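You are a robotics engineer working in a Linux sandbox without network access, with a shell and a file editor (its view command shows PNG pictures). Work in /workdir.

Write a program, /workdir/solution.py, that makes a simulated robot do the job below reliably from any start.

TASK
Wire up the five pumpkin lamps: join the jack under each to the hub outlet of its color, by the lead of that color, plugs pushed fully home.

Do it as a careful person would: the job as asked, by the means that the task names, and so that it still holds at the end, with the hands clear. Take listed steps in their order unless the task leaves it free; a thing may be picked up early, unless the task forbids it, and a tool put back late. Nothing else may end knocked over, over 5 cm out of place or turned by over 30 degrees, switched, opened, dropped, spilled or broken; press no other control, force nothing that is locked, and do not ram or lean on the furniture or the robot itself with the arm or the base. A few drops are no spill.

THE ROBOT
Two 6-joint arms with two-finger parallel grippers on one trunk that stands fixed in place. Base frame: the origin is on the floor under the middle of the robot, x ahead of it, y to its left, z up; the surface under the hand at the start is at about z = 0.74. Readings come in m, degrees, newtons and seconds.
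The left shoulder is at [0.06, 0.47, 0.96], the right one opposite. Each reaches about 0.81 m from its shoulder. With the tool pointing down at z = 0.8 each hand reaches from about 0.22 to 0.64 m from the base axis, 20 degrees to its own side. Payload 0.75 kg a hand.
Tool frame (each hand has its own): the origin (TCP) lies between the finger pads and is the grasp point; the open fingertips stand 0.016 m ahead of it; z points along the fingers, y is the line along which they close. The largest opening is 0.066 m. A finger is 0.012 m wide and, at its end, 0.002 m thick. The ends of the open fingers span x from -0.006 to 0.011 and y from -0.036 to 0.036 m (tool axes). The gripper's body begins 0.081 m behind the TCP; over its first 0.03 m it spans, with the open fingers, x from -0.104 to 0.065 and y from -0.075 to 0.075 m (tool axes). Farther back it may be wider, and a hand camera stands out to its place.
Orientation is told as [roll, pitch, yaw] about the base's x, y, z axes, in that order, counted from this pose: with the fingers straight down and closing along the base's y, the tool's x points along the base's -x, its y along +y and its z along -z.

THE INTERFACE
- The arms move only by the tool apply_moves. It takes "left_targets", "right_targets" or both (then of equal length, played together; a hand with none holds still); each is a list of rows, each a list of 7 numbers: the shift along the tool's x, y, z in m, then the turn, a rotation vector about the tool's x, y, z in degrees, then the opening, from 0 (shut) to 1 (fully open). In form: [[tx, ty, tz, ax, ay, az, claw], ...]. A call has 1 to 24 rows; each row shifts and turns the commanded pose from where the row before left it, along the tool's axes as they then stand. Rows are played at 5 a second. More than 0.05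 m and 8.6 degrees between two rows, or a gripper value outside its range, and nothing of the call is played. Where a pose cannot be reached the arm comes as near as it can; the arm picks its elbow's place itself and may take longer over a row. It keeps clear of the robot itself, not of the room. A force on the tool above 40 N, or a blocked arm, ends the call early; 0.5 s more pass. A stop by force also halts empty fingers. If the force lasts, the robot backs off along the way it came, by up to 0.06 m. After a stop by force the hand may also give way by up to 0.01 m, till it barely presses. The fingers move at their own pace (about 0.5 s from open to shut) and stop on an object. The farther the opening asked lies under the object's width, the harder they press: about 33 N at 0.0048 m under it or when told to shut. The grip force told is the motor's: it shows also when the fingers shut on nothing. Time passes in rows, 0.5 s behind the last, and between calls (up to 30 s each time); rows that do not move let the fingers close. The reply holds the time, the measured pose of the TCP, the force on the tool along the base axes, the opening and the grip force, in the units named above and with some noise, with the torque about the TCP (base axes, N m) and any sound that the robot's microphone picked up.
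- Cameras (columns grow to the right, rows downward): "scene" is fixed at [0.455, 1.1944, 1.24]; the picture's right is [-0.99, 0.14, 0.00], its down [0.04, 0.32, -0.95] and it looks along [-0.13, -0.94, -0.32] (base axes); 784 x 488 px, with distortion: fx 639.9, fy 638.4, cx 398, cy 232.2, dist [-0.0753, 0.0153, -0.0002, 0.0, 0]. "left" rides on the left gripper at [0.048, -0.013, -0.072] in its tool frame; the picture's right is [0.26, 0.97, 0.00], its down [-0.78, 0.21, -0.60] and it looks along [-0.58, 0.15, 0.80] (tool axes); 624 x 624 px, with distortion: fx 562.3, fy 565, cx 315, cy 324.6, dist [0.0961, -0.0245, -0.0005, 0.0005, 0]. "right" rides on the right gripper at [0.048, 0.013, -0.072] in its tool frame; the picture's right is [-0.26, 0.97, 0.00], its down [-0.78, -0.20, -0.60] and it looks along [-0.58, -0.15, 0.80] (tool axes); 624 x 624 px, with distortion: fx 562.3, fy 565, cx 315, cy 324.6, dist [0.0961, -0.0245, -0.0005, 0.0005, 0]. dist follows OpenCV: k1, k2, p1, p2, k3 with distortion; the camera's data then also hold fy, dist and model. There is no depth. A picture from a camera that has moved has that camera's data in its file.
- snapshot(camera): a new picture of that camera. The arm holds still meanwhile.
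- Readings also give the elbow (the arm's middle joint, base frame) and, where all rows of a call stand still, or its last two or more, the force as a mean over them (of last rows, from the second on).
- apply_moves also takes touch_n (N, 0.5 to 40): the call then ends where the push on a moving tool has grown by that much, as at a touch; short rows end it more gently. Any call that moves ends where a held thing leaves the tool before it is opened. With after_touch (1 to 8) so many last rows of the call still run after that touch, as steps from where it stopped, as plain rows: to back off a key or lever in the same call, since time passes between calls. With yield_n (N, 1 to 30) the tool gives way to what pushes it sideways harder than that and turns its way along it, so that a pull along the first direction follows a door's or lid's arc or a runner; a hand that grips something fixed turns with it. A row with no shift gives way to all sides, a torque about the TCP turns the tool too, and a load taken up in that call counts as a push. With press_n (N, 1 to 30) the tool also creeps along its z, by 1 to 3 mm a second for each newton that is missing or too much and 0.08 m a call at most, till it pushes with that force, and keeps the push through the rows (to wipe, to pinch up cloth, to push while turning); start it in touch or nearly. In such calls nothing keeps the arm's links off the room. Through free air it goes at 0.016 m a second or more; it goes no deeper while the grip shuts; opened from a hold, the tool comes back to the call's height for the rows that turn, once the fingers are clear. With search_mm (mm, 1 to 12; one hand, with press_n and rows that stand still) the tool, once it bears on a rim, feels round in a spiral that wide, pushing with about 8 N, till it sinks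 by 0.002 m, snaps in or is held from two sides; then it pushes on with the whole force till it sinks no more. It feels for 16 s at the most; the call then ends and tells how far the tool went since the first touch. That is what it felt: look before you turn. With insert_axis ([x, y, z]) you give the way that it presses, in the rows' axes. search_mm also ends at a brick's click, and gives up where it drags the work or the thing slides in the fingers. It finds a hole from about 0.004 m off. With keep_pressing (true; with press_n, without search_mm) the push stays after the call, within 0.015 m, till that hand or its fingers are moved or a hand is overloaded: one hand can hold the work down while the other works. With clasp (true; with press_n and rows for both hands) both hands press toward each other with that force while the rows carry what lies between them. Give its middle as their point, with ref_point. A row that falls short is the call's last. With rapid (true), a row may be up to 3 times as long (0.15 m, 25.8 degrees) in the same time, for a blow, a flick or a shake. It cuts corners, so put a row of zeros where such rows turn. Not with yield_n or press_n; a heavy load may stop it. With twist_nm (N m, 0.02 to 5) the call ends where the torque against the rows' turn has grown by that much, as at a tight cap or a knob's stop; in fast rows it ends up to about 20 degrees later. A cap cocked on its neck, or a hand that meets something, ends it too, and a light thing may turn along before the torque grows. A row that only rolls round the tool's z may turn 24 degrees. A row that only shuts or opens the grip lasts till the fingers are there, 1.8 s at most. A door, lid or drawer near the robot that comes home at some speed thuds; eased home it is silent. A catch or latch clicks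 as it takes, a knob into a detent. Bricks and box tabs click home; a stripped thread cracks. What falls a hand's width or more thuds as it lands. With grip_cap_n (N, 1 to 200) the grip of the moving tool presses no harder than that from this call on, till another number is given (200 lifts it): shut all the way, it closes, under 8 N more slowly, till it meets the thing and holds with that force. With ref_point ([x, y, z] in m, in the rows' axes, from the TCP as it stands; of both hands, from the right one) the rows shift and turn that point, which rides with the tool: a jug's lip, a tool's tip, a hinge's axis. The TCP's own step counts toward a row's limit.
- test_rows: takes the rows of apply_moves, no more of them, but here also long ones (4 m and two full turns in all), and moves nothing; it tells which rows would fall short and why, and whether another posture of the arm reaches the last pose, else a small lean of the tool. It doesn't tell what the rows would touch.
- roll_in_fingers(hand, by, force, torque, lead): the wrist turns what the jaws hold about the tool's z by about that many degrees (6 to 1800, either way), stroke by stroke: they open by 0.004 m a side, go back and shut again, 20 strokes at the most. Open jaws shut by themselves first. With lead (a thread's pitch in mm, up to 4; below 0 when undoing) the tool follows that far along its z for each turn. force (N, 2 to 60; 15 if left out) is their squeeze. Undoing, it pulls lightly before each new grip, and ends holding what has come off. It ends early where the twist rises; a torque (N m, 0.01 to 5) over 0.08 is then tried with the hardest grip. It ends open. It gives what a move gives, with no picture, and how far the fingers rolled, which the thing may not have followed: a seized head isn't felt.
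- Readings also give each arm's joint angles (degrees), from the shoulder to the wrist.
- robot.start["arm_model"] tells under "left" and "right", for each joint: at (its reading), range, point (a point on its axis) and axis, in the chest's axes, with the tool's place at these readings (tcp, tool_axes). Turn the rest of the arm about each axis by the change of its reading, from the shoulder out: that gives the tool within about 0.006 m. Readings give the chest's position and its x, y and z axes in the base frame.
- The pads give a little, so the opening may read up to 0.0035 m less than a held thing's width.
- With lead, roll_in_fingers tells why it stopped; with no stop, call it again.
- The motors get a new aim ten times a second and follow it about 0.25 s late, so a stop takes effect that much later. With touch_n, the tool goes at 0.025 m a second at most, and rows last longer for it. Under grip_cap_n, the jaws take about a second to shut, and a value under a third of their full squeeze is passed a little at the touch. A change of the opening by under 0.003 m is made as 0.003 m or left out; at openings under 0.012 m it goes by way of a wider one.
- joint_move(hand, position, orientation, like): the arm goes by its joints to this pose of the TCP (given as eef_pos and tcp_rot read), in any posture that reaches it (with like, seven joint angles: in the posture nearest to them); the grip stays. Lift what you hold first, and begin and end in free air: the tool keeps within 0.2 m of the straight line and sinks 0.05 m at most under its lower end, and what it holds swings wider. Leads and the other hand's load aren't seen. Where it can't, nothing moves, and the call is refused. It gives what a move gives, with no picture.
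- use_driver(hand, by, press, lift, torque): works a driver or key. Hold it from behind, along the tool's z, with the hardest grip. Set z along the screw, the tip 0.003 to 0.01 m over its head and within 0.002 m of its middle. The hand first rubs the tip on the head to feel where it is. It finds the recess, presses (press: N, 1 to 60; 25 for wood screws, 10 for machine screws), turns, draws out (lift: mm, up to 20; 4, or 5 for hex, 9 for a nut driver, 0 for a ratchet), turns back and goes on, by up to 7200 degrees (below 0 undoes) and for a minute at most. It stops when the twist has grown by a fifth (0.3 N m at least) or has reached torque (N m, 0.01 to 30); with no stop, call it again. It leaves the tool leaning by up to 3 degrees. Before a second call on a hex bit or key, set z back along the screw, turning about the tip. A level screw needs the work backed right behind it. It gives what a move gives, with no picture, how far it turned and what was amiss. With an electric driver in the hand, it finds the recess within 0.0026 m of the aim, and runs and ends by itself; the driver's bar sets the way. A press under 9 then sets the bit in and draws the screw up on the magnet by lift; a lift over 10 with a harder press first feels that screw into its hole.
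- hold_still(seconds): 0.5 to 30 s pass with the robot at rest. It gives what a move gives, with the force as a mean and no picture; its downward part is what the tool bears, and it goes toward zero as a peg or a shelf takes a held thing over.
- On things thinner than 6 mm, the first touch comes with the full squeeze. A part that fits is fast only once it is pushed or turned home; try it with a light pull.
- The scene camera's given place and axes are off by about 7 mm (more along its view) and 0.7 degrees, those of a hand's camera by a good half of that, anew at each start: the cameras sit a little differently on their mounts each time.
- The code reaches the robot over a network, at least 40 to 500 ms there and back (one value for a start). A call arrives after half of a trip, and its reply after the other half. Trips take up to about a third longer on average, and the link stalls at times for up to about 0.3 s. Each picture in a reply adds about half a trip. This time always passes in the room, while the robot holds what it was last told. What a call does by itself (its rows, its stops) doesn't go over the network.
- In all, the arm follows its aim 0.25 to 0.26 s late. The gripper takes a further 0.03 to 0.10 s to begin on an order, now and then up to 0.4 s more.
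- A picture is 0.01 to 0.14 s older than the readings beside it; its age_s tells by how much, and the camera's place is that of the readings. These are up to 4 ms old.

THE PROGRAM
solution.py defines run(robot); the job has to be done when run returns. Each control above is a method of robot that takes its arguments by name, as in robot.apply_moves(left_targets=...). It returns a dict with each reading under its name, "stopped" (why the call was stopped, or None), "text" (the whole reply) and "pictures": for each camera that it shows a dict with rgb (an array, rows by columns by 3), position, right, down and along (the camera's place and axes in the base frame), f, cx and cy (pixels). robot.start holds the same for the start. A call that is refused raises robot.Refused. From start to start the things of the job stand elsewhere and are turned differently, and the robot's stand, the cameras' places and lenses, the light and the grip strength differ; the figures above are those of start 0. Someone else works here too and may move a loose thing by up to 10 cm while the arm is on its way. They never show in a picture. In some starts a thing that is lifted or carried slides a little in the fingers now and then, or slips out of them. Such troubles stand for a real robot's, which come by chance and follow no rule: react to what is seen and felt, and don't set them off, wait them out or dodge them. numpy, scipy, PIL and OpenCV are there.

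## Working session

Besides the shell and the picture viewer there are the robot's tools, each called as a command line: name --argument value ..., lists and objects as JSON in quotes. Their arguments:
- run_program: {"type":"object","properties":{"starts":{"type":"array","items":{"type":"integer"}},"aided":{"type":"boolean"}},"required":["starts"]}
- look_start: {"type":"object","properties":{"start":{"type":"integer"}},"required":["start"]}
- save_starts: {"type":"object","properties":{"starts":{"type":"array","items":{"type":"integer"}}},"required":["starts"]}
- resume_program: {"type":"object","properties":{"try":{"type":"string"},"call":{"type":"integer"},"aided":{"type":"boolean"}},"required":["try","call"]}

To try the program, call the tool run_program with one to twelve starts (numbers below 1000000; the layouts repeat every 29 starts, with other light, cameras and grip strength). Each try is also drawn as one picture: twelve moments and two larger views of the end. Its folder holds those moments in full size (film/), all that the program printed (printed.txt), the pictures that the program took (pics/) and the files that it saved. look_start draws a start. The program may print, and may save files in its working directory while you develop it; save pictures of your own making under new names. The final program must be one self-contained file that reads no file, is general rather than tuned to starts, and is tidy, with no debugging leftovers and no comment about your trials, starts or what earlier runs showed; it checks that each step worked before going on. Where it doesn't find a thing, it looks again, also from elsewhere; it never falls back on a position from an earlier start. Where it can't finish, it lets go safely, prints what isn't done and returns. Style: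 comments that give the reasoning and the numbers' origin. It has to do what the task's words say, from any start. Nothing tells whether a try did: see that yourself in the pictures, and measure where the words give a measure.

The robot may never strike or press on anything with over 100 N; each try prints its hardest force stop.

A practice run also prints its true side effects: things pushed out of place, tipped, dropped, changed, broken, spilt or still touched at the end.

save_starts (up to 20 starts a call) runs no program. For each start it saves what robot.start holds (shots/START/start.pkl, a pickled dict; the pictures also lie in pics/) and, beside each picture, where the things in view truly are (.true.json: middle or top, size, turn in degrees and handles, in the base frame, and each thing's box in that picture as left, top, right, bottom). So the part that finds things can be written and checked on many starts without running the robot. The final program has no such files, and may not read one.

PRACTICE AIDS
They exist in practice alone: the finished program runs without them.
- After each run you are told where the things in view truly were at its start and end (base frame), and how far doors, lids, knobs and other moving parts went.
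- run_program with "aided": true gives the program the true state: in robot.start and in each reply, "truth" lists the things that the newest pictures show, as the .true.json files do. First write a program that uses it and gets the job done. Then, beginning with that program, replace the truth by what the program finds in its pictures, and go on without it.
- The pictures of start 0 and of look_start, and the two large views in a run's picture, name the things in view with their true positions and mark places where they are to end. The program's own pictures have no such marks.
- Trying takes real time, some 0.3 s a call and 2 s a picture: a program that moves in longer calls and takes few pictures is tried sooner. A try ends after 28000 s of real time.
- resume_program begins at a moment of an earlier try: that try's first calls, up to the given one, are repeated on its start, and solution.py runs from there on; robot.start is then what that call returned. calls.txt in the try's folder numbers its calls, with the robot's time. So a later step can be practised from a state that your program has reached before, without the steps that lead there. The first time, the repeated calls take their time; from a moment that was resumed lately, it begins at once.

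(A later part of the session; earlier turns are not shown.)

```bash
cd /workdir; ls; ls runs dev src; cat src/10_base.py
```

```text
dev
grid.py
mont.py
pics
runs
shots
solution.py
src
start0
stats.py
viz
dev:
S1.pkl
__pycache__
a1.py
a2.py
a3.py
a4.py
a5.py
a6.py
a7.py
b1.py
b2.py
b3.py
b4.py
b5.py
cal1.pkl
cal2.pkl
hook.py
kin.py
load.py
views.pkl
vis.py
x0.pkl

runs:
003_start1
004_start1
005_start1
005_start2
006_start1
007_start1

src:
10_base.py
20_plug.py
30_arm.py
40_survey.py
import numpy as np
import cv2
from scipy.ndimage import map_coordinates

HANDS = ("left", "right")
SIDE = {"left": 1, "right": -1}
EX, EY, EZ = np.eye(3)
rad = np.radians

TABLE_Z = 0.74
RING_R = 0.013
# Ring middles in the frame of the fixture (origin: the hub's middle outlet, x into the holes):
# five outlets at a pitch of 48 mm, and five jacks at 130 mm, 59 mm behind and 54 mm above them.
SLOTS = np.array([[0, 0.048 * i, 0] for i in range(-2, 3)]
                 + [[0.0594, 0.130 * i, 0.0543] for i in range(-2, 3)])
OUTLET_Z = TABLE_Z + 0.030


# ---------------------------------------------------------------- geometry

def unit(v):
    return v / np.linalg.norm(v, axis=-1, keepdims=True)


def turn(v):
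    """Rotation matrix of a rotation vector."""
    return cv2.Rodrigues(np.asarray(v, float))[0]


def turn_of(R):
    """Rotation vector of a rotation matrix."""
    v = np.array([R[2, 1] - R[1, 2], R[0, 2] - R[2, 0], R[1, 0] - R[0, 1]]) / 2
    s, c = np.linalg.norm(v), (np.trace(R) - 1) / 2
    if s < 1e-4:
        return v if c > 0 else cv2.Rodrigues(R)[0].ravel()
    return v / s * np.arctan2(s, c)


def rot_x(a):
    c, s = np.cos(a), np.sin(a)
    return np.array([[1, 0, 0], [0, c, -s], [0, s, c]])


def rot_y(a):
    c, s = np.cos(a), np.sin(a)
    return np.array([[c, 0, s], [0, 1, 0], [-s, 0, c]])


def rot_z(a):
    c, s = np.cos(a), np.sin(a)
    return np.array([[c, -s, 0], [s, c, 0], [0, 0, 1]])


def pose(p, R=np.eye(3)):
    M = np.eye(4)
    M[:3, :3], M[:3, 3] = R, p
    return M


def inverse(M):
    return pose(-M[:3, 3] @ M[:3, :3], M[:3, :3].T)


def apply(M, points):
    return np.asarray(points) @ M[:3, :3].T + M[:3, 3]


def shifted(M, d):
    return pose(M[:3, 3] + d, M[:3, :3])


def nearest_rotation(A):
    u, _, vt = np.linalg.svd(A)
    return u @ vt


def angle_between(a, b):
    return np.arctan2(np.linalg.norm(np.cross(a, b)), a @ b)


DOWN = np.diag([-1.0, 1.0, -1.0])  # the tool's axes at roll = pitch = yaw = 0


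def hand_axes(yaw, tilt, lean=0.0):
    """Tool axes facing along yaw, the wrist tilted back by tilt and leaned to the right by lean."""
    return rot_z(yaw) @ rot_x(lean) @ rot_y(-tilt) @ DOWN


def solve(residual, x, step, rounds):
    """Gauss-Newton with Cauchy weights; residual(x) gives (errors, width of the weight for each)."""
    x = np.array(x, float)
    for _ in range(rounds):
        e, width = residual(x)
        J = np.stack([residual(x + d)[0] - e for d in np.eye(len(x)) * step], 1) / step
        w = 1 / (1 + (e / width) ** 2)
        x -= np.linalg.solve(J.T @ (J * w[:, None]) + 1e-6 * np.eye(len(x)), J.T @ (e * w))
    return x


class Chain:
    """Closed-form kinematics of one arm (waist, shoulder, elbow, spherical wrist), from its arm_model."""

    def __init__(self, start, hand):
        model = start["arm_model"][hand]
        chest = np.array(start["chest position"])
        point = np.array(model["point"]) + chest
        self.tool_at_start = pose(np.array(model["tcp"]) + chest, nearest_rotation(np.array(model["tool_axes"]).T))
        self.sign = np.sign(model["axis"][0][2])
        self.shoulder = point[1]
        at = rad(model["at"])
        self.upper = (rot_z(self.sign * at[0]) @ rot_y(at[1])).T @ (point[3] - point[1]) * [1, 0, 1]
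        self.fore = np.linalg.norm(point[5] - point[3])
        self.hand = np.linalg.norm(self.tool_at_start[:3, 3] - point[5])
        self.range = rad(model["range"])[[0, 1, 3, 4, 5, 6]]  # the model's third joint is a dummy

    def forward(self, q):
        R = rot_z(self.sign * q[0]) @ rot_y(q[1])
        p = self.shoulder + R @ self.upper
        R = R @ rot_y(q[2])
        p = p + R[:, 2] * self.fore
        R = R @ rot_z(self.sign * q[3]) @ rot_y(q[4]) @ rot_z(self.sign * q[5])
        return pose(p + R[:, 2] * self.hand, R)

    def backward(self, M):
        """Joint angles with the elbow up and the wrist bent down, or None out of reach."""
        w = M[:3, 3] - M[:3, 2] * self.hand - self.shoulder
        a, kink = np.linalg.norm(self.upper), np.arctan2(self.upper[0], self.upper[2])
        c = (w @ w - a * a - self.fore ** 2) / (2 * a * self.fore)
        if abs(c) > 1:
            return None
        bend = np.arccos(c)
        waist = np.arctan2(w[1], w[0])
        lift = np.arctan2(np.hypot(w[0], w[1]), w[2]) - np.arctan2(self.fore * np.sin(bend), a + self.fore * c)
        W = (rot_z(waist) @ rot_y(lift + bend)).T @ M[:3, :3]
        return np.array([self.sign * waist, lift - kink, bend + kink, self.sign * np.arctan2(W[1, 2], W[0, 2]),
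                         np.arccos(np.clip(W[2, 2], -1, 1)), self.sign * np.arctan2(W[2, 1], -W[2, 0])])


# ---------------------------------------------------------------- pictures

class Picture:
    """A camera's picture with its lens model; `told` is the camera's pose by the readings."""

    def __init__(self, data):
        self.rgb = np.ascontiguousarray(data["rgb"], np.float32)
        self.K = np.array([[data["f"], 0, data["cx"]], [0, data.get("fy", data["f"]), data["cy"]], [0, 0, 1.0]])
        self.dist = np.array(data.get("dist", np.zeros(5)), float)
        self.told = pose(data["position"], nearest_rotation(np.array([data["right"], data["down"], data["along"]]).T))

    def project(self, points, camera):
        c = (np.asarray(points) - camera[:3, 3]) @ camera[:3, :3]
        z = np.maximum(c[..., 2], 1e-3)
        x, y = c[..., 0] / z, c[..., 1] / z
        r = np.minimum(x * x + y * y, 1.5)  # the lens polynomial folds back far outside the picture
        k1, k2, p1, p2, k3 = self.dist
        g = 1 + r * (k1 + r * (k2 + r * k3))
        u, v = x * g + 2 * p1 * x * y + p2 * (r + 2 * x * x), y * g + p1 * (r + 2 * y * y) + 2 * p2 * x * y
        return np.stack([self.K[0, 0] * u + self.K[0, 2], self.K[1, 1] * v + self.K[1, 2]], -1)

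    def rays(self, pixels):
        """Camera-frame rays with z = 1."""
        n = cv2.undistortPoints(np.asarray(pixels, float).reshape(-1, 1, 2), self.K, self.dist)[:, 0]
        return np.c_[n, np.ones(len(n))]

    def inside(self, pixels, margin=2):
        h, w = self.rgb.shape[:2]
        u, v = pixels[..., 0], pixels[..., 1]
        return (u >= margin) & (v >= margin) & (u < w - 1 - margin) & (v < h - 1 - margin)


def sample(image, pixels):
    at = [pixels[..., 1], pixels[..., 0]]
    if image.ndim == 2:
        return map_coordinates(image, at, order=1, mode="nearest")
    return np.stack([sample(image[..., k], pixels) for k in range(image.shape[2])], -1)


def strongest_fall(profiles, steps):
    """Place (to a fraction of a step) and steepness of the sharpest drop in each row."""
    slope = cv2.GaussianBlur(-np.gradient(profiles, axis=1).astype(np.float32), (9, 1), 1.6)
    i, k = np.arange(len(slope)), np.clip(slope.argmax(1), 1, len(steps) - 2)
    a, b, c = slope[i, k - 1], slope[i, k], slope[i, k + 1]
    part = np.clip((a - c) / np.minimum(2 * (a - 2 * b + c), -1e-6), -1, 1)
    return steps[k] + part * (steps[1] - steps[0]), b


AROUND = np.linspace(0, 2 * np.pi, 48, endpoint=False)
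RING = RING_R * np.stack([0 * AROUND, np.cos(AROUND), np.sin(AROUND)], 1)


def ellipse_points(ellipse, t, scale=1.0):
    (cx, cy), (a, b), tilt = ellipse
    x, y, c, s = a / 2 * np.cos(t) * scale, b / 2 * np.sin(t) * scale, np.cos(rad(tilt)), np.sin(rad(tilt))
    return np.stack([cx + x * c - y * s, cy + x * s + y * c], -1)


def ellipse_misfit(ellipse, points):
    centre, (a, b), tilt = ellipse
    x, y = ((points - centre) @ rot_z(rad(tilt))[:2, :2]).T
    return np.abs(1 - 1 / np.maximum(np.hypot(2 * x / a, 2 * y / b), 1e-6)) * np.hypot(x, y)


def middle_and_size(outline):
    """Centroid and equal-area radius of closed outlines, shape (..., n, 2)."""
    x, y = outline[..., 0], outline[..., 1]
    x1, y1 = np.roll(x, -1, -1), np.roll(y, -1, -1)
    cross = x * y1 - x1 * y
    area = cross.sum(-1) / 2
    return np.stack([((x + x1) * cross).sum(-1) / 6 / area, ((y + y1) * cross).sum(-1) / 6 / area,
                     np.sqrt(np.abs(area) / np.pi)], -1)


def colour_name(rgb):
    """By hue and saturation; the bounds lie midway between the five paints."""
    hue, saturation, _ = cv2.cvtColor(np.float32([[rgb]]) / 255, cv2.COLOR_RGB2HSV)[0, 0]
    if saturation < 0.33:
        return "white"
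    return "orange" if hue < 35 or hue > 345 else "yellow" if hue < 70 else "green" if hue < 180 else "purple"


def find_rings(pic):
    """Whole rings: evenly coloured ellipses with a dark hole. Gives (colour, middle and size on the plane z = 1)."""
    smooth = cv2.GaussianBlur(pic.rgb, (0, 0), 0.9)
    found, middles = [], []
    for channel in range(3):
        for level in 22 * 1.23 ** np.arange(10):
            mask = (smooth[..., channel] > level).astype(np.uint8)
            outlines, tree = cv2.findContours(mask, cv2.RETR_CCOMP, cv2.CHAIN_APPROX_NONE)
            for i, outline in enumerate(outlines):
                if not 40 < len(outline) < 900 or tree[0, i, 3] >= 0 or tree[0, i, 2] < 0:
                    continue
                e = cv2.fitEllipse(outline)
                if min(e[1]) < 10 or ellipse_misfit(e, outline[:, 0]).mean() > 0.6:
                    continue
                if any(np.hypot(*np.subtract(e[0], m)) < 6 for m in middles):
                    continue
                paint = sample(smooth, ellipse_points(e, AROUND[:, None], np.array([0.5, 0.65, 0.8]))).reshape(-1, 3)
                colour = np.median(paint, 0)
                hole = sample(smooth, ellipse_points(e, AROUND, 0.08)).max(-1).min()
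                if hole > 0.75 * colour.max() or np.percentile(np.abs(paint - colour).max(1), 85) > 0.2 * colour.max() + 4:
                    continue
                # The edge lies where the colour is half way between the paint and its ground.
                rim = ellipse_points(e, AROUND)
                out = unit(np.roll(rim, -1, 0) - np.roll(rim, 1, 0))[:, ::-1] * [1, -1]
                steps = np.linspace(-3.5, 3.5, 15)
                across = sample(pic.rgb, rim[:, None] + out[:, None] * steps[:, None])
                ground = across[:, -2:].mean(1, keepdims=True)
                gap = across[:, :2].mean(1, keepdims=True) - ground
                share = np.clip(((across - ground) * gap).sum(-1) / ((gap ** 2).sum(-1) + 1e-6), -0.2, 1.2)
                rim = rim + out * (steps[0] + (share[:, 1:] + share[:, :-1]).sum(1) * 0.25)[:, None]
                e = cv2.fitEllipse(rim.astype(np.float32))
                if pic.inside(rim, 3).all() and np.percentile(ellipse_misfit(e, rim), 90) < 0.6:
                    middles.append(e[0])
                    found.append((colour_name(colour), middle_and_size(pic.rays(ellipse_points(e, AROUND))[:, :2])))
    return found


# Three straight edges of a finger's outline as its hand's camera sees it (back, tip, front), in the
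# tool frame, y counted outward from half the opening. Triangulated from pictures at several openings.
FINGER_EDGES = 1e-3 * np.array([[[13.5, 13.25, -10], [8.3, 1.98, 16]],
                                [[8.3, -0.08, 16], [-1.5, -0.14, 16]],
                                [[-1.5, -0.14, 16], [-10.8, 2.44, -10]]])


def finger_outline(pic, mount, width):
    """Pixels along both fingers' edges, and the normals that point off the fingers."""
    share = np.linspace(0.1, 0.9, 10)[:, None]
    points, normals = [], []
    for side in (-1, 1):
        for a, b in (FINGER_EDGES + [0, width / 2, 0]) * [1, side, 1]:
            p = pic.project(a + share * (b - a), mount)
            points.append(p)
            normals.append(np.tile(unit(p[-1] - p[0])[::-1] * [-side, side], (len(p), 1)))
    return np.vstack(points), np.vstack(normals)


def remounted(mount, change):
    return pose(mount[:3, 3] + change[:3], mount[:3, :3] @ turn(change[3:]))


MOUNT_SPREAD = np.array([0.004] * 3 + [0.005] * 3)  # about half of 7 mm and 0.7 degrees, as specified


def find_finger_edges(pic, mount, width):
    """The dark fingers against the table tell how the camera really sits. Gives edge points and normals."""
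    grey = pic.rgb.mean(-1)
    points, normals = finger_outline(pic, mount, width)

    def contrast(change):
        p = finger_outline(pic, remounted(mount, change), width)[0]
        return (sample(grey, p + 7 * normals) - sample(grey, p - 7 * normals)).sum()

    grid = np.arange(-0.014, 0.0141, 0.002)
    change = max((np.r_[mount[:3, :3] @ [a, b, c], 0, 0, 0] for a in grid for b in grid for c in grid[1::4]), key=contrast)
    for reach in (14, 9, 5, 3):
        points, normals = finger_outline(pic, remounted(mount, change), width)
        steps = np.arange(-reach, reach + 0.1, 0.5)
        offset, steep = strongest_fall(-sample(grey, points[:, None] + normals[:, None] * steps[:, None]), steps)
        edges, good = points + normals * offset[:, None], (steep > 3) & pic.inside(points, 5)

        def residual(x):
            e = ((finger_outline(pic, remounted(mount, x), width)[0] - edges) * normals).sum(1)[good]
            return np.r_[e, x / MOUNT_SPREAD], np.r_[np.full(len(e), reach / 5), np.full(6, 1e3)]

        change = solve(residual, change, 1e-6, 3)
    good[good] = np.abs(residual(change)[0][:-6]) < 1
    return (edges, normals * good[:, None]) if good.mean() > 0.7 else None


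class Calibration:
    """What lies between an arm's readings and the room: joint offsets, a shift of its base, the camera's seat."""

    # Expected sizes: the readings are told to be off by some millimetres and 2 to 6 degrees, mostly at the wrist.
    SPREAD = np.r_[rad([1, 0.5, 0.5, 3, 1.5, 3]), 0.005, 0.005, 0.002, MOUNT_SPREAD]

    def __init__(self, start, hand):
        self.chain = Chain(start, hand)
        self.told_mount = inverse(self.chain.tool_at_start) @ Picture(start["pictures"][hand]).told
        self.x = np.zeros(15)
        self.finger_views = []
        self.ring_views = []

    def mount(self, x=None):
        return remounted(self.told_mount, (self.x if x is None else x)[9:])

    def tool(self, q, x=None):
        x = self.x if x is None else x
        return shifted(self.chain.forward(q + x[:6]), x[6:9])

    def camera(self, q, x=None):
        return self.tool(q, x) @ self.mount(x)

    def joints(self, M):
        """The readings at which the tool truly has the pose M."""
        q = self.chain.backward(shifted(M, -self.x[6:9]))
        return None if q is None else q - self.x[:6]

    def joints_of(self, pic):
        return self.chain.backward(pic.told @ inverse(self.told_mount))

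    def errors(self, x, fixture):
        """Misfit of everything this arm's camera has seen, in units of about a pixel."""
        e = [np.zeros(0)]
        for pic, width, edges, normals in self.finger_views:
            e.append(((finger_outline(pic, self.mount(x), width)[0] - edges) * normals).sum(1))
        for q, slots, seen in self.ring_views:
            c = apply(inverse(self.camera(q, x)) @ fixture, SLOTS[slots, None] + RING)
            # Sizes are measured five times finer than the arm repeats its place.
            e.append(((middle_and_size(c[..., :2] / c[..., 2:]) - seen) * 560 * [1, 1, 5]).ravel())
        return np.concatenate(e)


def fixture_pose(f):
    return pose([f[0], f[1], OUTLET_Z], rot_z(f[2]))


def adjust(calibrations, fixture, widths):
    """Fit both arms and the fixture's place (x, y, yaw) to all views together."""
    def residual(x):
        e = np.concatenate([c.errors(x[15 * i:15 * i + 15], fixture_pose(x[30:])) for i, c in enumerate(calibrations)])
        prior = np.r_[x[:30] / np.tile(Calibration.SPREAD, 2), (x[30:] - fixture) / [0.1, 0.1, 0.1]]
        return np.r_[e, prior], np.r_[np.full(len(e), width), np.full(33, 1e3)]

    x = np.r_[calibrations[0].x, calibrations[1].x, fixture]
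    for width in widths:
        x = solve(residual, x, 1e-6, 1)
    calibrations[0].x, calibrations[1].x = x[:15], x[15:30]
    return x[30:]
```

```bash
cd /workdir; cat src/20_plug.py src/30_arm.py
```

```text
# ---------------------------------------------------------------- plugs in pictures

COLOURS = ("white", "yellow", "purple", "orange", "green")
# A plug along its axis, counted from the barrel's front face, measured in calibrated pictures.
PIN_L, PIN_R = 0.010, 0.00275
BARREL_L, BARREL_R = 0.026, 0.006
TAIL_L, TAIL_R = 0.036, (0.0042, 0.0026)
CORD_R = 0.0018
LYING_Z = TABLE_Z + BARREL_R


def tints(rgb):
    """log R/G, log B/G and log G: the first two don't change in a shadow."""
    log = np.log(rgb + 3)
    return np.stack([log[..., 0] - log[..., 1], log[..., 2] - log[..., 1], log[..., 1]], -1)


def table_tint(pic, before=None):
    """The bare wood's tint, against which the paints are judged whatever the light and the camera's cast."""
    t = tints(cv2.resize(pic.rgb, None, fx=1 / 6, fy=1 / 6, interpolation=cv2.INTER_AREA)).reshape(-1, 3)
    usual, slack = ([0.18, -0.31], 0.15) if before is None else (before[:2], 0.08)
    t = t[(np.abs(t[:, :2] - usual) < slack).all(1)]
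    if len(t):
        t = t[t[:, 2] > np.percentile(t[:, 2], 90) - 0.6]
    return np.median(t, 0) if len(t) > 800 or (before is None and len(t)) else before


def paint_masks(pic, table):
    """For each colour, how much each pixel looks like it (0 to 1). Relative to the wood, the paints' tints are
    green (-0.6, -0.2), orange (0.5, -0.7), yellow (0, -0.75), purple (0.3, 0.9) and white (-0.12, 0.21)."""
    red, blue, light = np.moveaxis(tints(cv2.GaussianBlur(pic.rgb, (0, 0), 1.0)) - np.float32(table), -1, 0)

    def over(x, level, soft):
        return np.clip((x - level) / soft + 0.5, 0, 1)

    return {
        "green": over(-red, 0.32, 0.25) * over(-blue, -0.15, 0.1) * over(light, -1.9, 0.4),
        "orange": over(red, 0.3, 0.16) * over(-blue, 0.35, 0.25) * over(light, -1.6, 0.4),
        "yellow": over(-blue, 0.42, 0.3) * over(-np.abs(red - 0.02), -0.22, 0.1) * over(light, -1.1, 0.4),
        "purple": over(blue, 0.5, 0.3) * over(red, 0.05, 0.1) * over(light, -2.2, 0.4),
        "white": (over(blue - 0.6 * red, 0.14, 0.12) * over(-blue, -0.45, 0.1) * over(-np.abs(red + 0.1), -0.16, 0.08)
                  * over(light, -0.65, 0.3)),
    }


def direction(yaw, pitch=0.0):
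    return np.array([np.cos(yaw) * np.cos(pitch), np.sin(yaw) * np.cos(pitch), np.sin(pitch)])


def plug_frame(face, axis, eye):
    """x along the plug, z toward the eye."""
    side = unit(np.cross(eye - face, axis))
    return pose(face, np.stack([axis, side, np.cross(axis, side)], 1))


def plug_outline(eye, with_tail=True):
    """Points on the painted body's silhouette in the plug's frame, and the silhouette's direction there."""
    def ring(s, r, a):
        return np.stack([s + 0 * a, r * np.sin(a), r * np.cos(a)], 1)

    graze = np.arccos(min(BARREL_R / max(eye[2], 1e-6), 1))
    points, along = [], []
    for a in (-graze, graze):
        s = np.linspace(-BARREL_L + 0.002, -0.001, 12)
        points.append(ring(s, BARREL_R, a + 0 * s))
        along.append(np.tile(-np.sign(a) * EX, (12, 1)))
        if with_tail:
            s = np.linspace(-BARREL_L - 0.001, -TAIL_L + 0.001, 6)
            points.append(ring(s, np.interp(s, [-TAIL_L, -BARREL_L], TAIL_R[::-1]), a + 0 * s))
            along.append(np.tile(-np.sign(a) * EX, (6, 1)))
    # An end that faces away shows its upper rim against the ground, one that faces the eye its lower rim.
    ends = [(0, BARREL_R, 1, 12), (-BARREL_L + 0.0004, BARREL_R - 0.0003, -1, 12), (-TAIL_L, TAIL_R[1], -1, 8)]
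    for s, r, out, n in ends[:2 + with_tail]:
        away = (eye[0] - s) * out < 0
        a = np.linspace(-1.25, 1.25, n) + (0 if away else np.pi)
        points.append(ring(s, r, a))
        along.append(np.stack([0 * a, np.cos(a), -np.sin(a)], 1) * out * (1 if away else -1))
    points, along = np.vstack(points), np.vstack(along)
    # Drop the points that the plug's other parts hide or back.
    ray = unit(points - eye)
    near = points[:, None] + ray[:, None] * np.linspace(-0.02, 0.02, 81)[:, None]
    body = np.interp(near[..., 0], [-0.06, -TAIL_L, -TAIL_L + 1e-4, -BARREL_L, -BARREL_L + 1e-4, -1e-4, 0],
                     [CORD_R + 0.001, CORD_R + 0.001, TAIL_R[1], TAIL_R[0], BARREL_R, BARREL_R, 0])
    free = (np.hypot(near[..., 1], near[..., 2]) > body - 0.0005).all(1)
    return points[free], along[free]


def fit_plug(pic, camera, mask, place, x, spread, reaches, hidden=None):
    """Move the model, place(x) -> (face, axis), onto the edges of the mask; x is kept near 0 by its spread.
    Gives x and the share of the silhouette that was found."""
    x = np.array(x, float)
    for reach in reaches:
        frame = plug_frame(*place(x), camera[:3, 3])
        points, along = plug_outline(apply(inverse(frame), camera[:3, 3]))
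        pixels = pic.project(apply(frame, points), camera)
        normals = unit(pic.project(apply(frame, points + 1e-4 * along), camera) - pixels)[:, ::-1] * [-1, 1]
        steps = np.arange(-reach, reach + 0.1, 0.5 if reach < 8 else 1.0)
        line = pixels[:, None] + normals[:, None] * steps[:, None]
        offset, steep = strongest_fall(sample(mask, line), steps)
        edges = pixels + normals * offset[:, None]
        good = (steep > 0.03) & pic.inside(edges)
        if reach <= 3:
            # The mask tells which edge is the plug's; the picture itself tells its place more finely.
            fine = np.arange(-2.5, 2.6, 0.5)
            rgb = sample(pic.rgb, edges[:, None] + normals[:, None] * fine[:, None])
            gap = unit(rgb[:, :2].mean(1) - rgb[:, -2:].mean(1) + 1e-3)
            edges += normals * strongest_fall((rgb * gap[:, None]).sum(-1), fine)[0][:, None]
        open_view = pic.inside(pixels)
        if hidden is not None:
            open_view &= sample(hidden, pixels) < 0.5
        good &= open_view

        def residual(y):
            e = ((pic.project(apply(plug_frame(*place(y), camera[:3, 3]), points), camera) - edges) * normals).sum(1)[good]
            return np.r_[e, y / spread], np.r_[np.full(len(e), max(reach / 4, 0.7)), np.full(len(y), 3.0)]

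        x = solve(residual, x, 1e-6, 3)
    hit = np.abs(residual(x)[0][:-len(x)]) < 1.3
    return x, hit.sum() / max(open_view.sum(), 0.6 * len(points))


class Plug:
    """A loose plug: the middle of its barrel's front face, and the way its pin points."""

    def __init__(self, colour, face, axis, score=1.0, distance=0.0):
        self.colour, self.face, self.axis, self.score, self.distance = colour, face, axis, score, distance

    @property
    def middle(self):
        return self.face - self.axis * BARREL_L / 2

    @property
    def yaw(self):
        return np.arctan2(self.axis[1], self.axis[0])


def on_plane(pic, camera, pixels, z):
    d = pic.rays(pixels) @ camera[:3, :3].T
    depth = (z - camera[2, 3]) / np.minimum(d[:, 2], -1e-3)
    return camera[:3, 3] + d * depth[:, None], depth


def outline_contrast(pic, camera, mask, face, axis, shifts):
    """Paint just inside less paint just outside of a plug's silhouette, for each shift of the plug."""
    frame = plug_frame(face, axis, camera[:3, 3])
    points, along = plug_outline(apply(inverse(frame), camera[:3, 3]))
    pixels = pic.project(apply(frame, points), camera)
    normals = unit(pic.project(apply(frame, points + 1e-4 * along), camera) - pixels)[:, ::-1] * [-1, 1]
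    normals *= 0.0017 * pic.K[0, 0] / np.linalg.norm(face - camera[:3, 3])
    cord = pic.project(face - axis * (TAIL_L + np.array([[0.001], [0.003], [0.005]])), camera)
    ahead = pic.project(face + axis * (PIN_L + np.array([[0.003], [0.005], [0.007]])), camera)
    moves = (pic.project(face + shifts, camera) - pic.project(face, camera))[:, None]

    def paint(p):
        p = np.clip(p + moves + 0.5, 0, np.array(mask.shape[::-1]) - 1).astype(int)
        return mask[p[..., 1], p[..., 0]].mean(1)

    return paint(pixels - normals) - paint(pixels + normals) + 0.1 * (paint(cord) - paint(ahead))


def find_plugs(pic, camera, masks, may_lie_at, hidden=None, z=LYING_Z):
    """Plugs that lie at about the height z: thick spots of paint, to which the model is then fitted."""
    plugs = []
    for colour, mask in masks.items():
        thick = cv2.distanceTransform(np.pad((mask > 0.5).astype(np.uint8), 1), cv2.DIST_L2, 5)[1:-1, 1:-1]
        v, u = np.nonzero((thick >= cv2.dilate(thick, np.ones((7, 7)))) & (thick > 4))
        if not len(u):
            continue
        spots, depth = on_plane(pic, camera, np.c_[u, v], z)
        ratio = thick[v, u] * depth / (pic.K[0, 0] * BARREL_R)
        tried = []
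        for i in np.argsort(-ratio):
            if not 0.6 < ratio[i] < 1.6 or any(np.linalg.norm(spots[i] - p) < 0.012 for p in tried):
                continue
            if not may_lie_at(spots[i]) or len(tried) > 10:
                continue
            tried.append(spots[i])
            best = (-1,)
            for yaw in rad(np.arange(0, 360, 10)):
                axis, side = direction(yaw), direction(yaw + np.pi / 2)
                shifts = np.array([axis * a + side * b for a in np.arange(0.002, 0.0241, 0.002) for b in (-0.0015, 0, 0.0015)])
                middle = axis * BARREL_L / 2
                contrast = outline_contrast(pic, camera, mask, spots[i] + middle, axis, shifts - middle)
                if contrast.max() > best[0]:
                    best = (contrast.max(), yaw, spots[i] + shifts[contrast.argmax()])
            if best[0] < 0.4:
                continue
            plug = refine_plug(pic, camera, mask, Plug(colour, best[2], direction(best[1])), hidden)
            if plug.score > 0.5:
                plugs.append(plug)
                tried.append(plug.middle)
    plugs.sort(key=lambda p: -p.score)
    return [p for i, p in enumerate(plugs) if all(np.linalg.norm(p.middle - o.middle) > 0.009 for o in plugs[:i])]


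def refine_plug(pic, camera, mask, plug, hidden=None, height_spread=0.0003):
    pitch = np.arcsin(plug.axis[2])

    def place(x):
        axis = direction(plug.yaw + x[3], pitch + x[4])
        return plug.middle + x[:3] + axis * BARREL_L / 2, axis

    distance = np.linalg.norm(plug.middle - camera[:3, 3])
    reach = 0.003 * pic.K[0, 0] / distance
    x, score = fit_plug(pic, camera, mask, place, np.zeros(5), np.array([0.02, 0.02, height_spread, 0.5, 0.03]),
                        [max(reach, 5), max(reach / 2, 4), 3, 3], hidden)
    return Plug(plug.colour, *place(x), score, distance)


# ---------------------------------------------------------------- moving an arm

FULL_OPENING = 0.066
# Half the width of each joint's dead band: how far its command must lead before friction lets it move.
DEAD_BAND = rad([0.33, 0.72, 0.5, 0.22, 0.22, 0.3])


class Arm:
    """Moves one arm to true poses. `aim` follows the robot's commanded pose, `lead` where in its dead band each
    joint's command stands."""

    def __init__(self, robot, hand):
        self.robot, self.hand, self.side = robot, hand, SIDE[hand]
        self.cal = Calibration(robot.start, hand)
        self.chain = self.cal.chain
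        self.opening = FULL_OPENING
        self.table = None
        self.read(robot.start)
        self.aim, self.lead = self.q.copy(), np.zeros(6)

    def read(self, reply):
        roll, pitch, yaw = rad(reply[self.hand + "_tcp_rot"])
        told = pose(reply[self.hand + "_eef_pos"], rot_z(yaw) @ rot_y(pitch) @ rot_x(roll) @ DOWN)
        self.q = self.chain.backward(told)
        if self.q is None:
            self.q = rad(reply[self.hand + "_joint angles"])[[0, 1, 3, 4, 5, 6]]
        self.width = reply[self.hand + "_width"]
        self.force = np.array(reply.get(self.hand + "_mean force", reply[self.hand + "_contact_force"]))
        self.reply = reply

    @property
    def tool(self):
        return self.cal.tool(self.q)

    def play(self, aims, **options):
        """Send the joint aims as rows; tells whether all of them ran."""
        aims, rows = [self.aim, *aims], []
        while len(rows) < len(aims) - 1:
            a, b = aims[len(rows):len(rows) + 2]
            step = inverse(self.chain.forward(a)) @ self.chain.forward(b)
            row = np.r_[step[:3, 3], np.degrees(turn_of(step[:3, :3])), self.opening / FULL_OPENING]
            if np.linalg.norm(row[:3]) > 0.049 or np.linalg.norm(row[3:6]) > 8.5:  # the limits of a row
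                aims.insert(len(rows) + 1, (a + b) / 2)
            else:
                rows.append(row.tolist())
        for i in range(0, len(rows), 24):
            before = self.q
            self.read(self.robot.apply_moves(**{self.hand + "_targets": rows[i:i + 24]}, **options))
            if self.reply["stopped"] or "press_n" in options:
                self.aim, self.lead = self.q.copy(), np.zeros(6)
                return not self.reply["stopped"]
            aim = aims[min(i + 24, len(rows))]
            self.lead = np.clip(self.lead + (aim - self.aim) - (self.q - before), -DEAD_BAND, DEAD_BAND)
            self.aim = aim
        return True

    def between(self, qa, qb, step):
        """Joint angles that take the TCP straight from qa to qb. The hand turns as in a joint move, which is
        always the way round that the wrist allows."""
        a, b = self.chain.forward(qa), self.chain.forward(qb)
        swing = sum(np.linalg.norm(turn_of(self.chain.forward(qa + (qb - qa) * t)[:3, :3].T
                                           @ self.chain.forward(qa + (qb - qa) * (t + 0.25))[:3, :3]))
                    for t in (0, 0.25, 0.5, 0.75))
        n = int(np.ceil(max(np.linalg.norm(b[:3, 3] - a[:3, 3]) / step, swing / rad(7), 1)))
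        path = []
        for t in np.arange(1, n + 1) / n:
            q = qa + (qb - qa) * t
            straight = self.chain.backward(pose(a[:3, 3] + (b[:3, 3] - a[:3, 3]) * t, self.chain.forward(q)[:3, :3]))
            path.append(q if straight is None else straight)
        return path

    def go(self, *targets, step=0.035, opening=None, **options):
        """Through true poses. The command leads each joint by its dead band, the way it last has to go."""
        if opening is not None:
            self.opening = opening
        goals = [self.cal.joints(M) for M in targets]
        offset = self.aim - self.q - self.lead
        aims, last, lead = [self.aim], self.q, self.lead
        for goal in goals:
            way = goal - last
            share = np.clip(np.abs(way) / rad(0.12), 0, 1)
            lead = lead + share * (np.sign(way) * DEAD_BAND - lead)
            aims += self.between(aims[-1], goal + offset + lead, step)
            last = goal
        return self.play(aims[1:], **options)

    def settle(self, target, point, within=0.001, tries=4):
        """Correct until the given point of the tool is where the target pose has it."""
        for _ in range(tries):
            if np.linalg.norm(apply(self.tool, point) - apply(target, point)) < within:
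                return True
            self.go(target, step=0.005)
        return False

    def grip(self, opening):
        self.opening = opening
        self.play([self.aim] * 2)

    def look(self):
        """A picture, and the camera's true pose."""
        data = self.robot.snapshot(camera=self.hand)["pictures"][self.hand]
        pic = Picture(data)
        pic.q = self.cal.joints_of(pic)
        self.table = table_tint(pic, self.table)
        return pic, self.cal.camera(pic.q)
```

```bash
cd /workdir; cat src/40_survey.py dev/hook.py dev/load.py solution.py; tail -5 runs/007_start1/calls.txt
```

```text
# ---------------------------------------------------------------- finding the fixture

def match_rings(camera, rings):
    """Which slots a picture's rings are, with nothing known but the table's height. A ring's size gives its
    distance; the two rows' unlike pitches make the match unique once both show. Gives (slots, fixture's origin)."""
    if len(rings) < 4:
        return None
    seen = np.array([m for _, m in rings])
    rays = np.c_[seen[:, :2], np.ones(len(seen))] @ camera[:3, :3].T
    points = camera[:3, 3] + rays * (RING_R * np.sqrt(np.abs(rays[:, 0])) / seen[:, 2])[:, None]
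    anchor = points[np.linalg.norm(points - points.mean(0), axis=1).argmin()]
    matches = []
    for slot in SLOTS:
        slots = np.linalg.norm((points - anchor + slot)[:, None] - SLOTS, axis=2).argmin(1)
        a, b = SLOTS[slots] - SLOTS[slots].mean(0), points - points.mean(0)
        if len(set(slots)) < len(slots) or slots.min() > 4 or slots.max() < 5:
            continue
        R = nearest_rotation(b.T @ a + 1e-4 * np.eye(3))
        matches.append((np.sqrt(((b - a @ R.T) ** 2).sum(1).mean()), list(slots), anchor - slot))
    matches.sort(key=lambda m: m[0])
    if matches and matches[0][0] < 0.008 and abs(matches[0][2][2] - OUTLET_Z) < 0.06:
        return matches[0][1:]
    return None


class Station:
    """The two arms, and the hub and riser as they have measured them."""

    def __init__(self, robot):
        self.arms = [Arm(robot, hand) for hand in HANDS]
        self.place = None
        self.votes = np.zeros((len(SLOTS), len(COLOURS)))

    @property
    def fixture(self):
        return fixture_pose(self.place)

    def park(self, arm, opening=None):
        arm.go(pose([0.30, 0.36 * arm.side, 0.98], hand_axes(0, 0)), opening=opening)

    def note_rings(self, arm, pic):
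        """Add a picture's rings to the calibration; tells how many were of use."""
        rings, camera = find_rings(pic), arm.cal.camera(pic.q)
        if len(arm.cal.ring_views) < 3:
            match = match_rings(camera, rings)
            if match is None:
                return 0
            slots = match[0]
            if self.place is None:
                self.place = np.r_[match[1][:2], 0]
        else:
            c = apply(inverse(camera) @ self.fixture, SLOTS[:, None] + RING)
            expected = middle_and_size(c[..., :2] / c[..., 2:])
            miss = [np.linalg.norm((expected - m) * [1, 1, 6], axis=1) / m[2] for _, m in rings]
            rings, slots = [r for r, m in zip(rings, miss) if m.min() < 1], [m.argmin() for m in miss if m.min() < 1]
        if rings:
            for slot, (colour, _) in zip(slots, rings):
                self.votes[slot, COLOURS.index(colour)] += 1
            arm.cal.ring_views.append((pic.q, slots, np.array([m for _, m in rings])))
            widths = [100, 30, 10, 3] if len(arm.cal.ring_views) < 5 else [10, 2]
            self.place = adjust([a.cal for a in self.arms], self.place, widths)
        return len(rings)

    def viewpoint(self, arm, point, distance, yaw, tilt, lean):
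        R = hand_axes(*rad([yaw, tilt, lean]))
        mount = arm.cal.mount()
        return pose(point - R @ (mount[:3, 3] + mount[:3, 2] * distance), R)

    def calibrate(self, arm):
        s = arm.side
        for opening in (0.05, 0.025, 0.04, 0.03):
            if len(arm.cal.finger_views) < 2:
                arm.go(pose([0.28, 0.25 * s, 0.87], hand_axes(0, rad(-10))), opening=opening)
                arm.grip(opening)
                pic, _ = arm.look()
                edges = find_finger_edges(pic, arm.cal.mount(), arm.width)
                if edges is not None:
                    arm.cal.finger_views.append((pic, arm.width, *edges))
        arm.opening = FULL_OPENING
        views = [(0, 0.36, -20, 15, 0), (0.04, 0.33, 0, 20, -12), (-0.05, 0.38, -40, 20, 0), (0.1, 0.3, -45, 10, 10),
                 (0.02, 0.24, -60, 30, 0), (0.15, 0.27, 30, 25, 0), (0.1, 0.28, 55, 5, -15), (0.03, 0.24, -5, 38, -20),
                 (0.16, 0.24, 10, 0, 12), (0.08, 0.22, -20, 35, 15)]
        for y, distance, yaw, tilt, lean in views:
            middle = np.r_[[0.48, 0] if self.place is None else self.place[:2], OUTLET_Z]
            M = self.viewpoint(arm, middle + [0.025, y * s, 0.02], distance, yaw * s, tilt, lean * s)
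            if arm.cal.joints(M) is None:
                print("unreachable", y, distance, yaw)
                continue
            arm.go(M)
            arm.grip(FULL_OPENING)
            print(arm.hand, M[:3, 3], np.degrees(arm.q).round(), self.note_rings(arm, arm.look()[0]))
        self.park(arm)
exec(open('/workdir/dev/load.py').read())
class Spy:
    def __init__(s,robot): s.r=robot;s.start=robot.start;s.Refused=robot.Refused;s.n=0;s.truth=robot.start.get('truth')
    def __getattr__(s,k):
        f=getattr(s.r,k)
        def g(**kw):
            s.n+=1;o=f(**kw);s.truth=o.get('truth',s.truth);return o
        return g
def brief(arm):
    t=arm.reply['text'];return ' | '.join(l for l in t.split('\n') if not l.startswith(('left_','right_','chest','left j','right j')))+' F%s w%.4f g%.1f'%(arm.force,arm.width,arm.reply[arm.hand+'_grasp_force'])
def dump(S,name):
    pickle.dump(dict(place=S.place,votes=S.votes,arms=[{k:v for k,v in a.__dict__.items() if k not in('robot','cal','chain')}|dict(cal=a.cal.__dict__|dict(chain=a.chain.__dict__,finger_views=[])) for a in S.arms]),open(name,'wb'))
def restore(robot,name):
    d=pickle.load(open(name,'rb'));S=Station.__new__(Station);S.place=d['place'];S.votes=d['votes'];S.arms=[]
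    for x in d['arms']:
        a=Arm.__new__(Arm);a.__dict__.update(x);a.robot=robot;c=Calibration.__new__(Calibration);c.__dict__.update(x['cal']);a.cal=c
        ch=Chain.__new__(Chain);ch.__dict__.update(c.chain);c.chain=a.chain=ch;S.arms.append(a)
    return S
import glob
for _f in sorted(glob.glob('/workdir/src/*.py')): exec(compile(open(_f).read(),_f,'exec'))
import pickle,json,time
np.set_printoptions(precision=3,suppress=True,linewidth=200)
exec(open('/workdir/dev/hook.py').read())
def run(robot):
    robot=Spy(robot);S=Station(robot)
    for a in S.arms:S.park(a)
    for a in S.arms:S.calibrate(a)
    print(S.place,S.votes.T)
    for a in S.arms:
        c=a.cal;e=c.errors(c.x,S.fixture)[60*len(c.finger_views):].reshape(-1,3)
        print(np.degrees(c.x[:6]),c.x[6:12]*1e3,np.degrees(c.x[12:]),np.median(np.abs(e),0),np.abs(e).max(0))
    print('calls',robot.n);dump(S,'/workdir/dev/S1.pkl')
66 77.5 s snapshot
67 79.7 s apply_moves
68 80.7 s apply_moves
69 80.8 s snapshot
70 83.9 s apply_moves
```

View /workdir/shots/1/pics/000_scene.png

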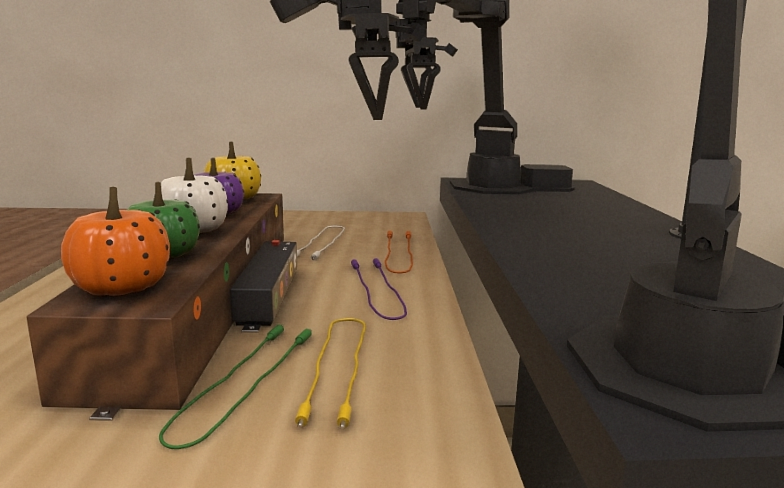

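```bash
cd /workdir; ls shots/1/pics runs/007_start1 runs/007_start1/film; python3 -c "
import json
for c in ['scene']:
    d=json.load(open('shots/1/pics/000_%s.true.json'%c)); print(json.dumps(d)[:5000])
"
```

```text
runs/007_start1:
calls.txt
film
film.png
pics
printed.txt
solution.py

runs/007_start1/film:
00_0s.png
01_6s.png
02_18s.png
03_24s.png
04_29s.png
05_36s.png
06_48s.png
07_55s.png
08_61s.png
09_68s.png
10_80s.png
11_84s.png

shots/1/pics:
000_left.json
000_left.png
000_left.true.json
000_right.json
000_right.png
000_right.true.json
000_scene.json
000_scene.png
000_scene.true.json
{"time_s": 0.0, "things": [{"name": "orange lead", "centre": [0.301, -0.183, 0.742], "corners": [[0.291, -0.076, 0.742], [0.276, -0.304, 0.746], [0.318, -0.306, 0.746], [0.317, -0.076, 0.742]], "top_z": 0.746, "box": [385, 237, 413, 273]}, {"name": "orange lead plug", "centre": [0.275, -0.325, 0.746], "size": [0.012, 0.012, 0.046], "yaw": 176.0, "tilt": 90, "foot_top_z": [0.74, 0.753], "box": [405, 231, 411, 238]}, {"name": "orange lead plug", "centre": [0.317, -0.327, 0.746], "size": [0.012, 0.012, 0.046], "yaw": 174.0, "tilt": 90, "foot_top_z": [0.74, 0.753], "box": [387, 230, 393, 238]}, {"name": "green lead", "centre": [0.506, 0.347, 0.742], "corners": [[0.522, 0.453, 0.742], [0.449, 0.237, 0.746], [0.488, 0.224, 0.746], [0.551, 0.444, 0.742]], "top_z": 0.746, "box": [157, 337, 298, 451]}, {"name": "green lead plug", "centre": [0.442, 0.217, 0.746], "size": [0.012, 0.012, 0.046], "yaw": -5.0, "tilt": 90, "foot_top_z": [0.74, 0.752], "box": [294, 328, 312, 346]}, {"name": "green lead plug", "centre": [0.482, 0.204, 0.746], "size": [0.012, 0.012, 0.046], "yaw": 156.0, "tilt": 90, "foot_top_z": [0.74, 0.753], "box": [266, 325, 284, 341]}, {"name": "white lead", "centre": [0.461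, -0.303, 0.742], "corners": [[0.462, -0.179, 0.746], [0.428, -0.406, 0.742], [0.461, -0.412, 0.742], [0.504, -0.187, 0.746]], "top_z": 0.746, "box": [300, 226, 345, 253]}, {"name": "white lead plug", "centre": [0.466, -0.159, 0.746], "size": [0.012, 0.012, 0.046], "yaw": 11.0, "tilt": 90, "foot_top_z": [0.74, 0.752], "box": [311, 251, 321, 261]}, {"name": "white lead plug", "centre": [0.507, -0.166, 0.746], "size": [0.012, 0.012, 0.046], "yaw": 164.0, "tilt": 90, "foot_top_z": [0.74, 0.752]}, {"name": "purple lead", "centre": [0.338, 0.033, 0.742], "corners": [[0.331, 0.141, 0.742], [0.305, 0.135, 0.742], [0.341, -0.091, 0.746], [0.382, -0.083, 0.746]], "top_z": 0.746, "box": [356, 266, 407, 320]}, {"name": "purple lead plug", "centre": [0.345, -0.111, 0.746], "size": [0.012, 0.012, 0.046], "yaw": -172.0, "tilt": 90, "foot_top_z": [0.74, 0.753], "box": [372, 258, 381, 269]}, {"name": "purple lead plug", "centre": [0.386, -0.103, 0.746], "size": [0.012, 0.012, 0.046], "yaw": -173.0, "tilt": 90, "foot_top_z": [0.74, 0.753], "box": [351, 259, 360, 269]}, {"name": "yellow lead", "centre": [0.39, 0.261, 0.742], "corners": [[0.376, 0.384, 0.746], [0.367, 0.156, 0.742], [0.403, 0.154, 0.742], [0.418, 0.382, 0.746]], "top_z": 0.746, "box": [306, 318, 366, 401]}, {"name": "yellow lead plug", "centre": [0.377, 0.405, 0.746], "size": [0.012, 0.012, 0.046], "yaw": 173.0, "tilt": 90, "foot_top_z": [0.74, 0.753], "box": [336, 401, 351, 429]}, {"name": "yellow lead plug", "centre": [0.419, 0.403, 0.746], "size": [0.012, 0.012, 0.046], "yaw": 173.0, "tilt": 90, "foot_top_z": [0.74, 0.753], "box": [295, 400, 312, 428]}, {"name": "battery hub switch", "centre": [0.523, -0.046, 0.802], "handles": [[0.523, -0.046, 0.804]], "moves": "slides", "axis": [0.0, -1.0, 0.0], "now": 0.012, "shut_open":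 [0.0, 0.012], "box": [271, 240, 279, 245]}]}
```

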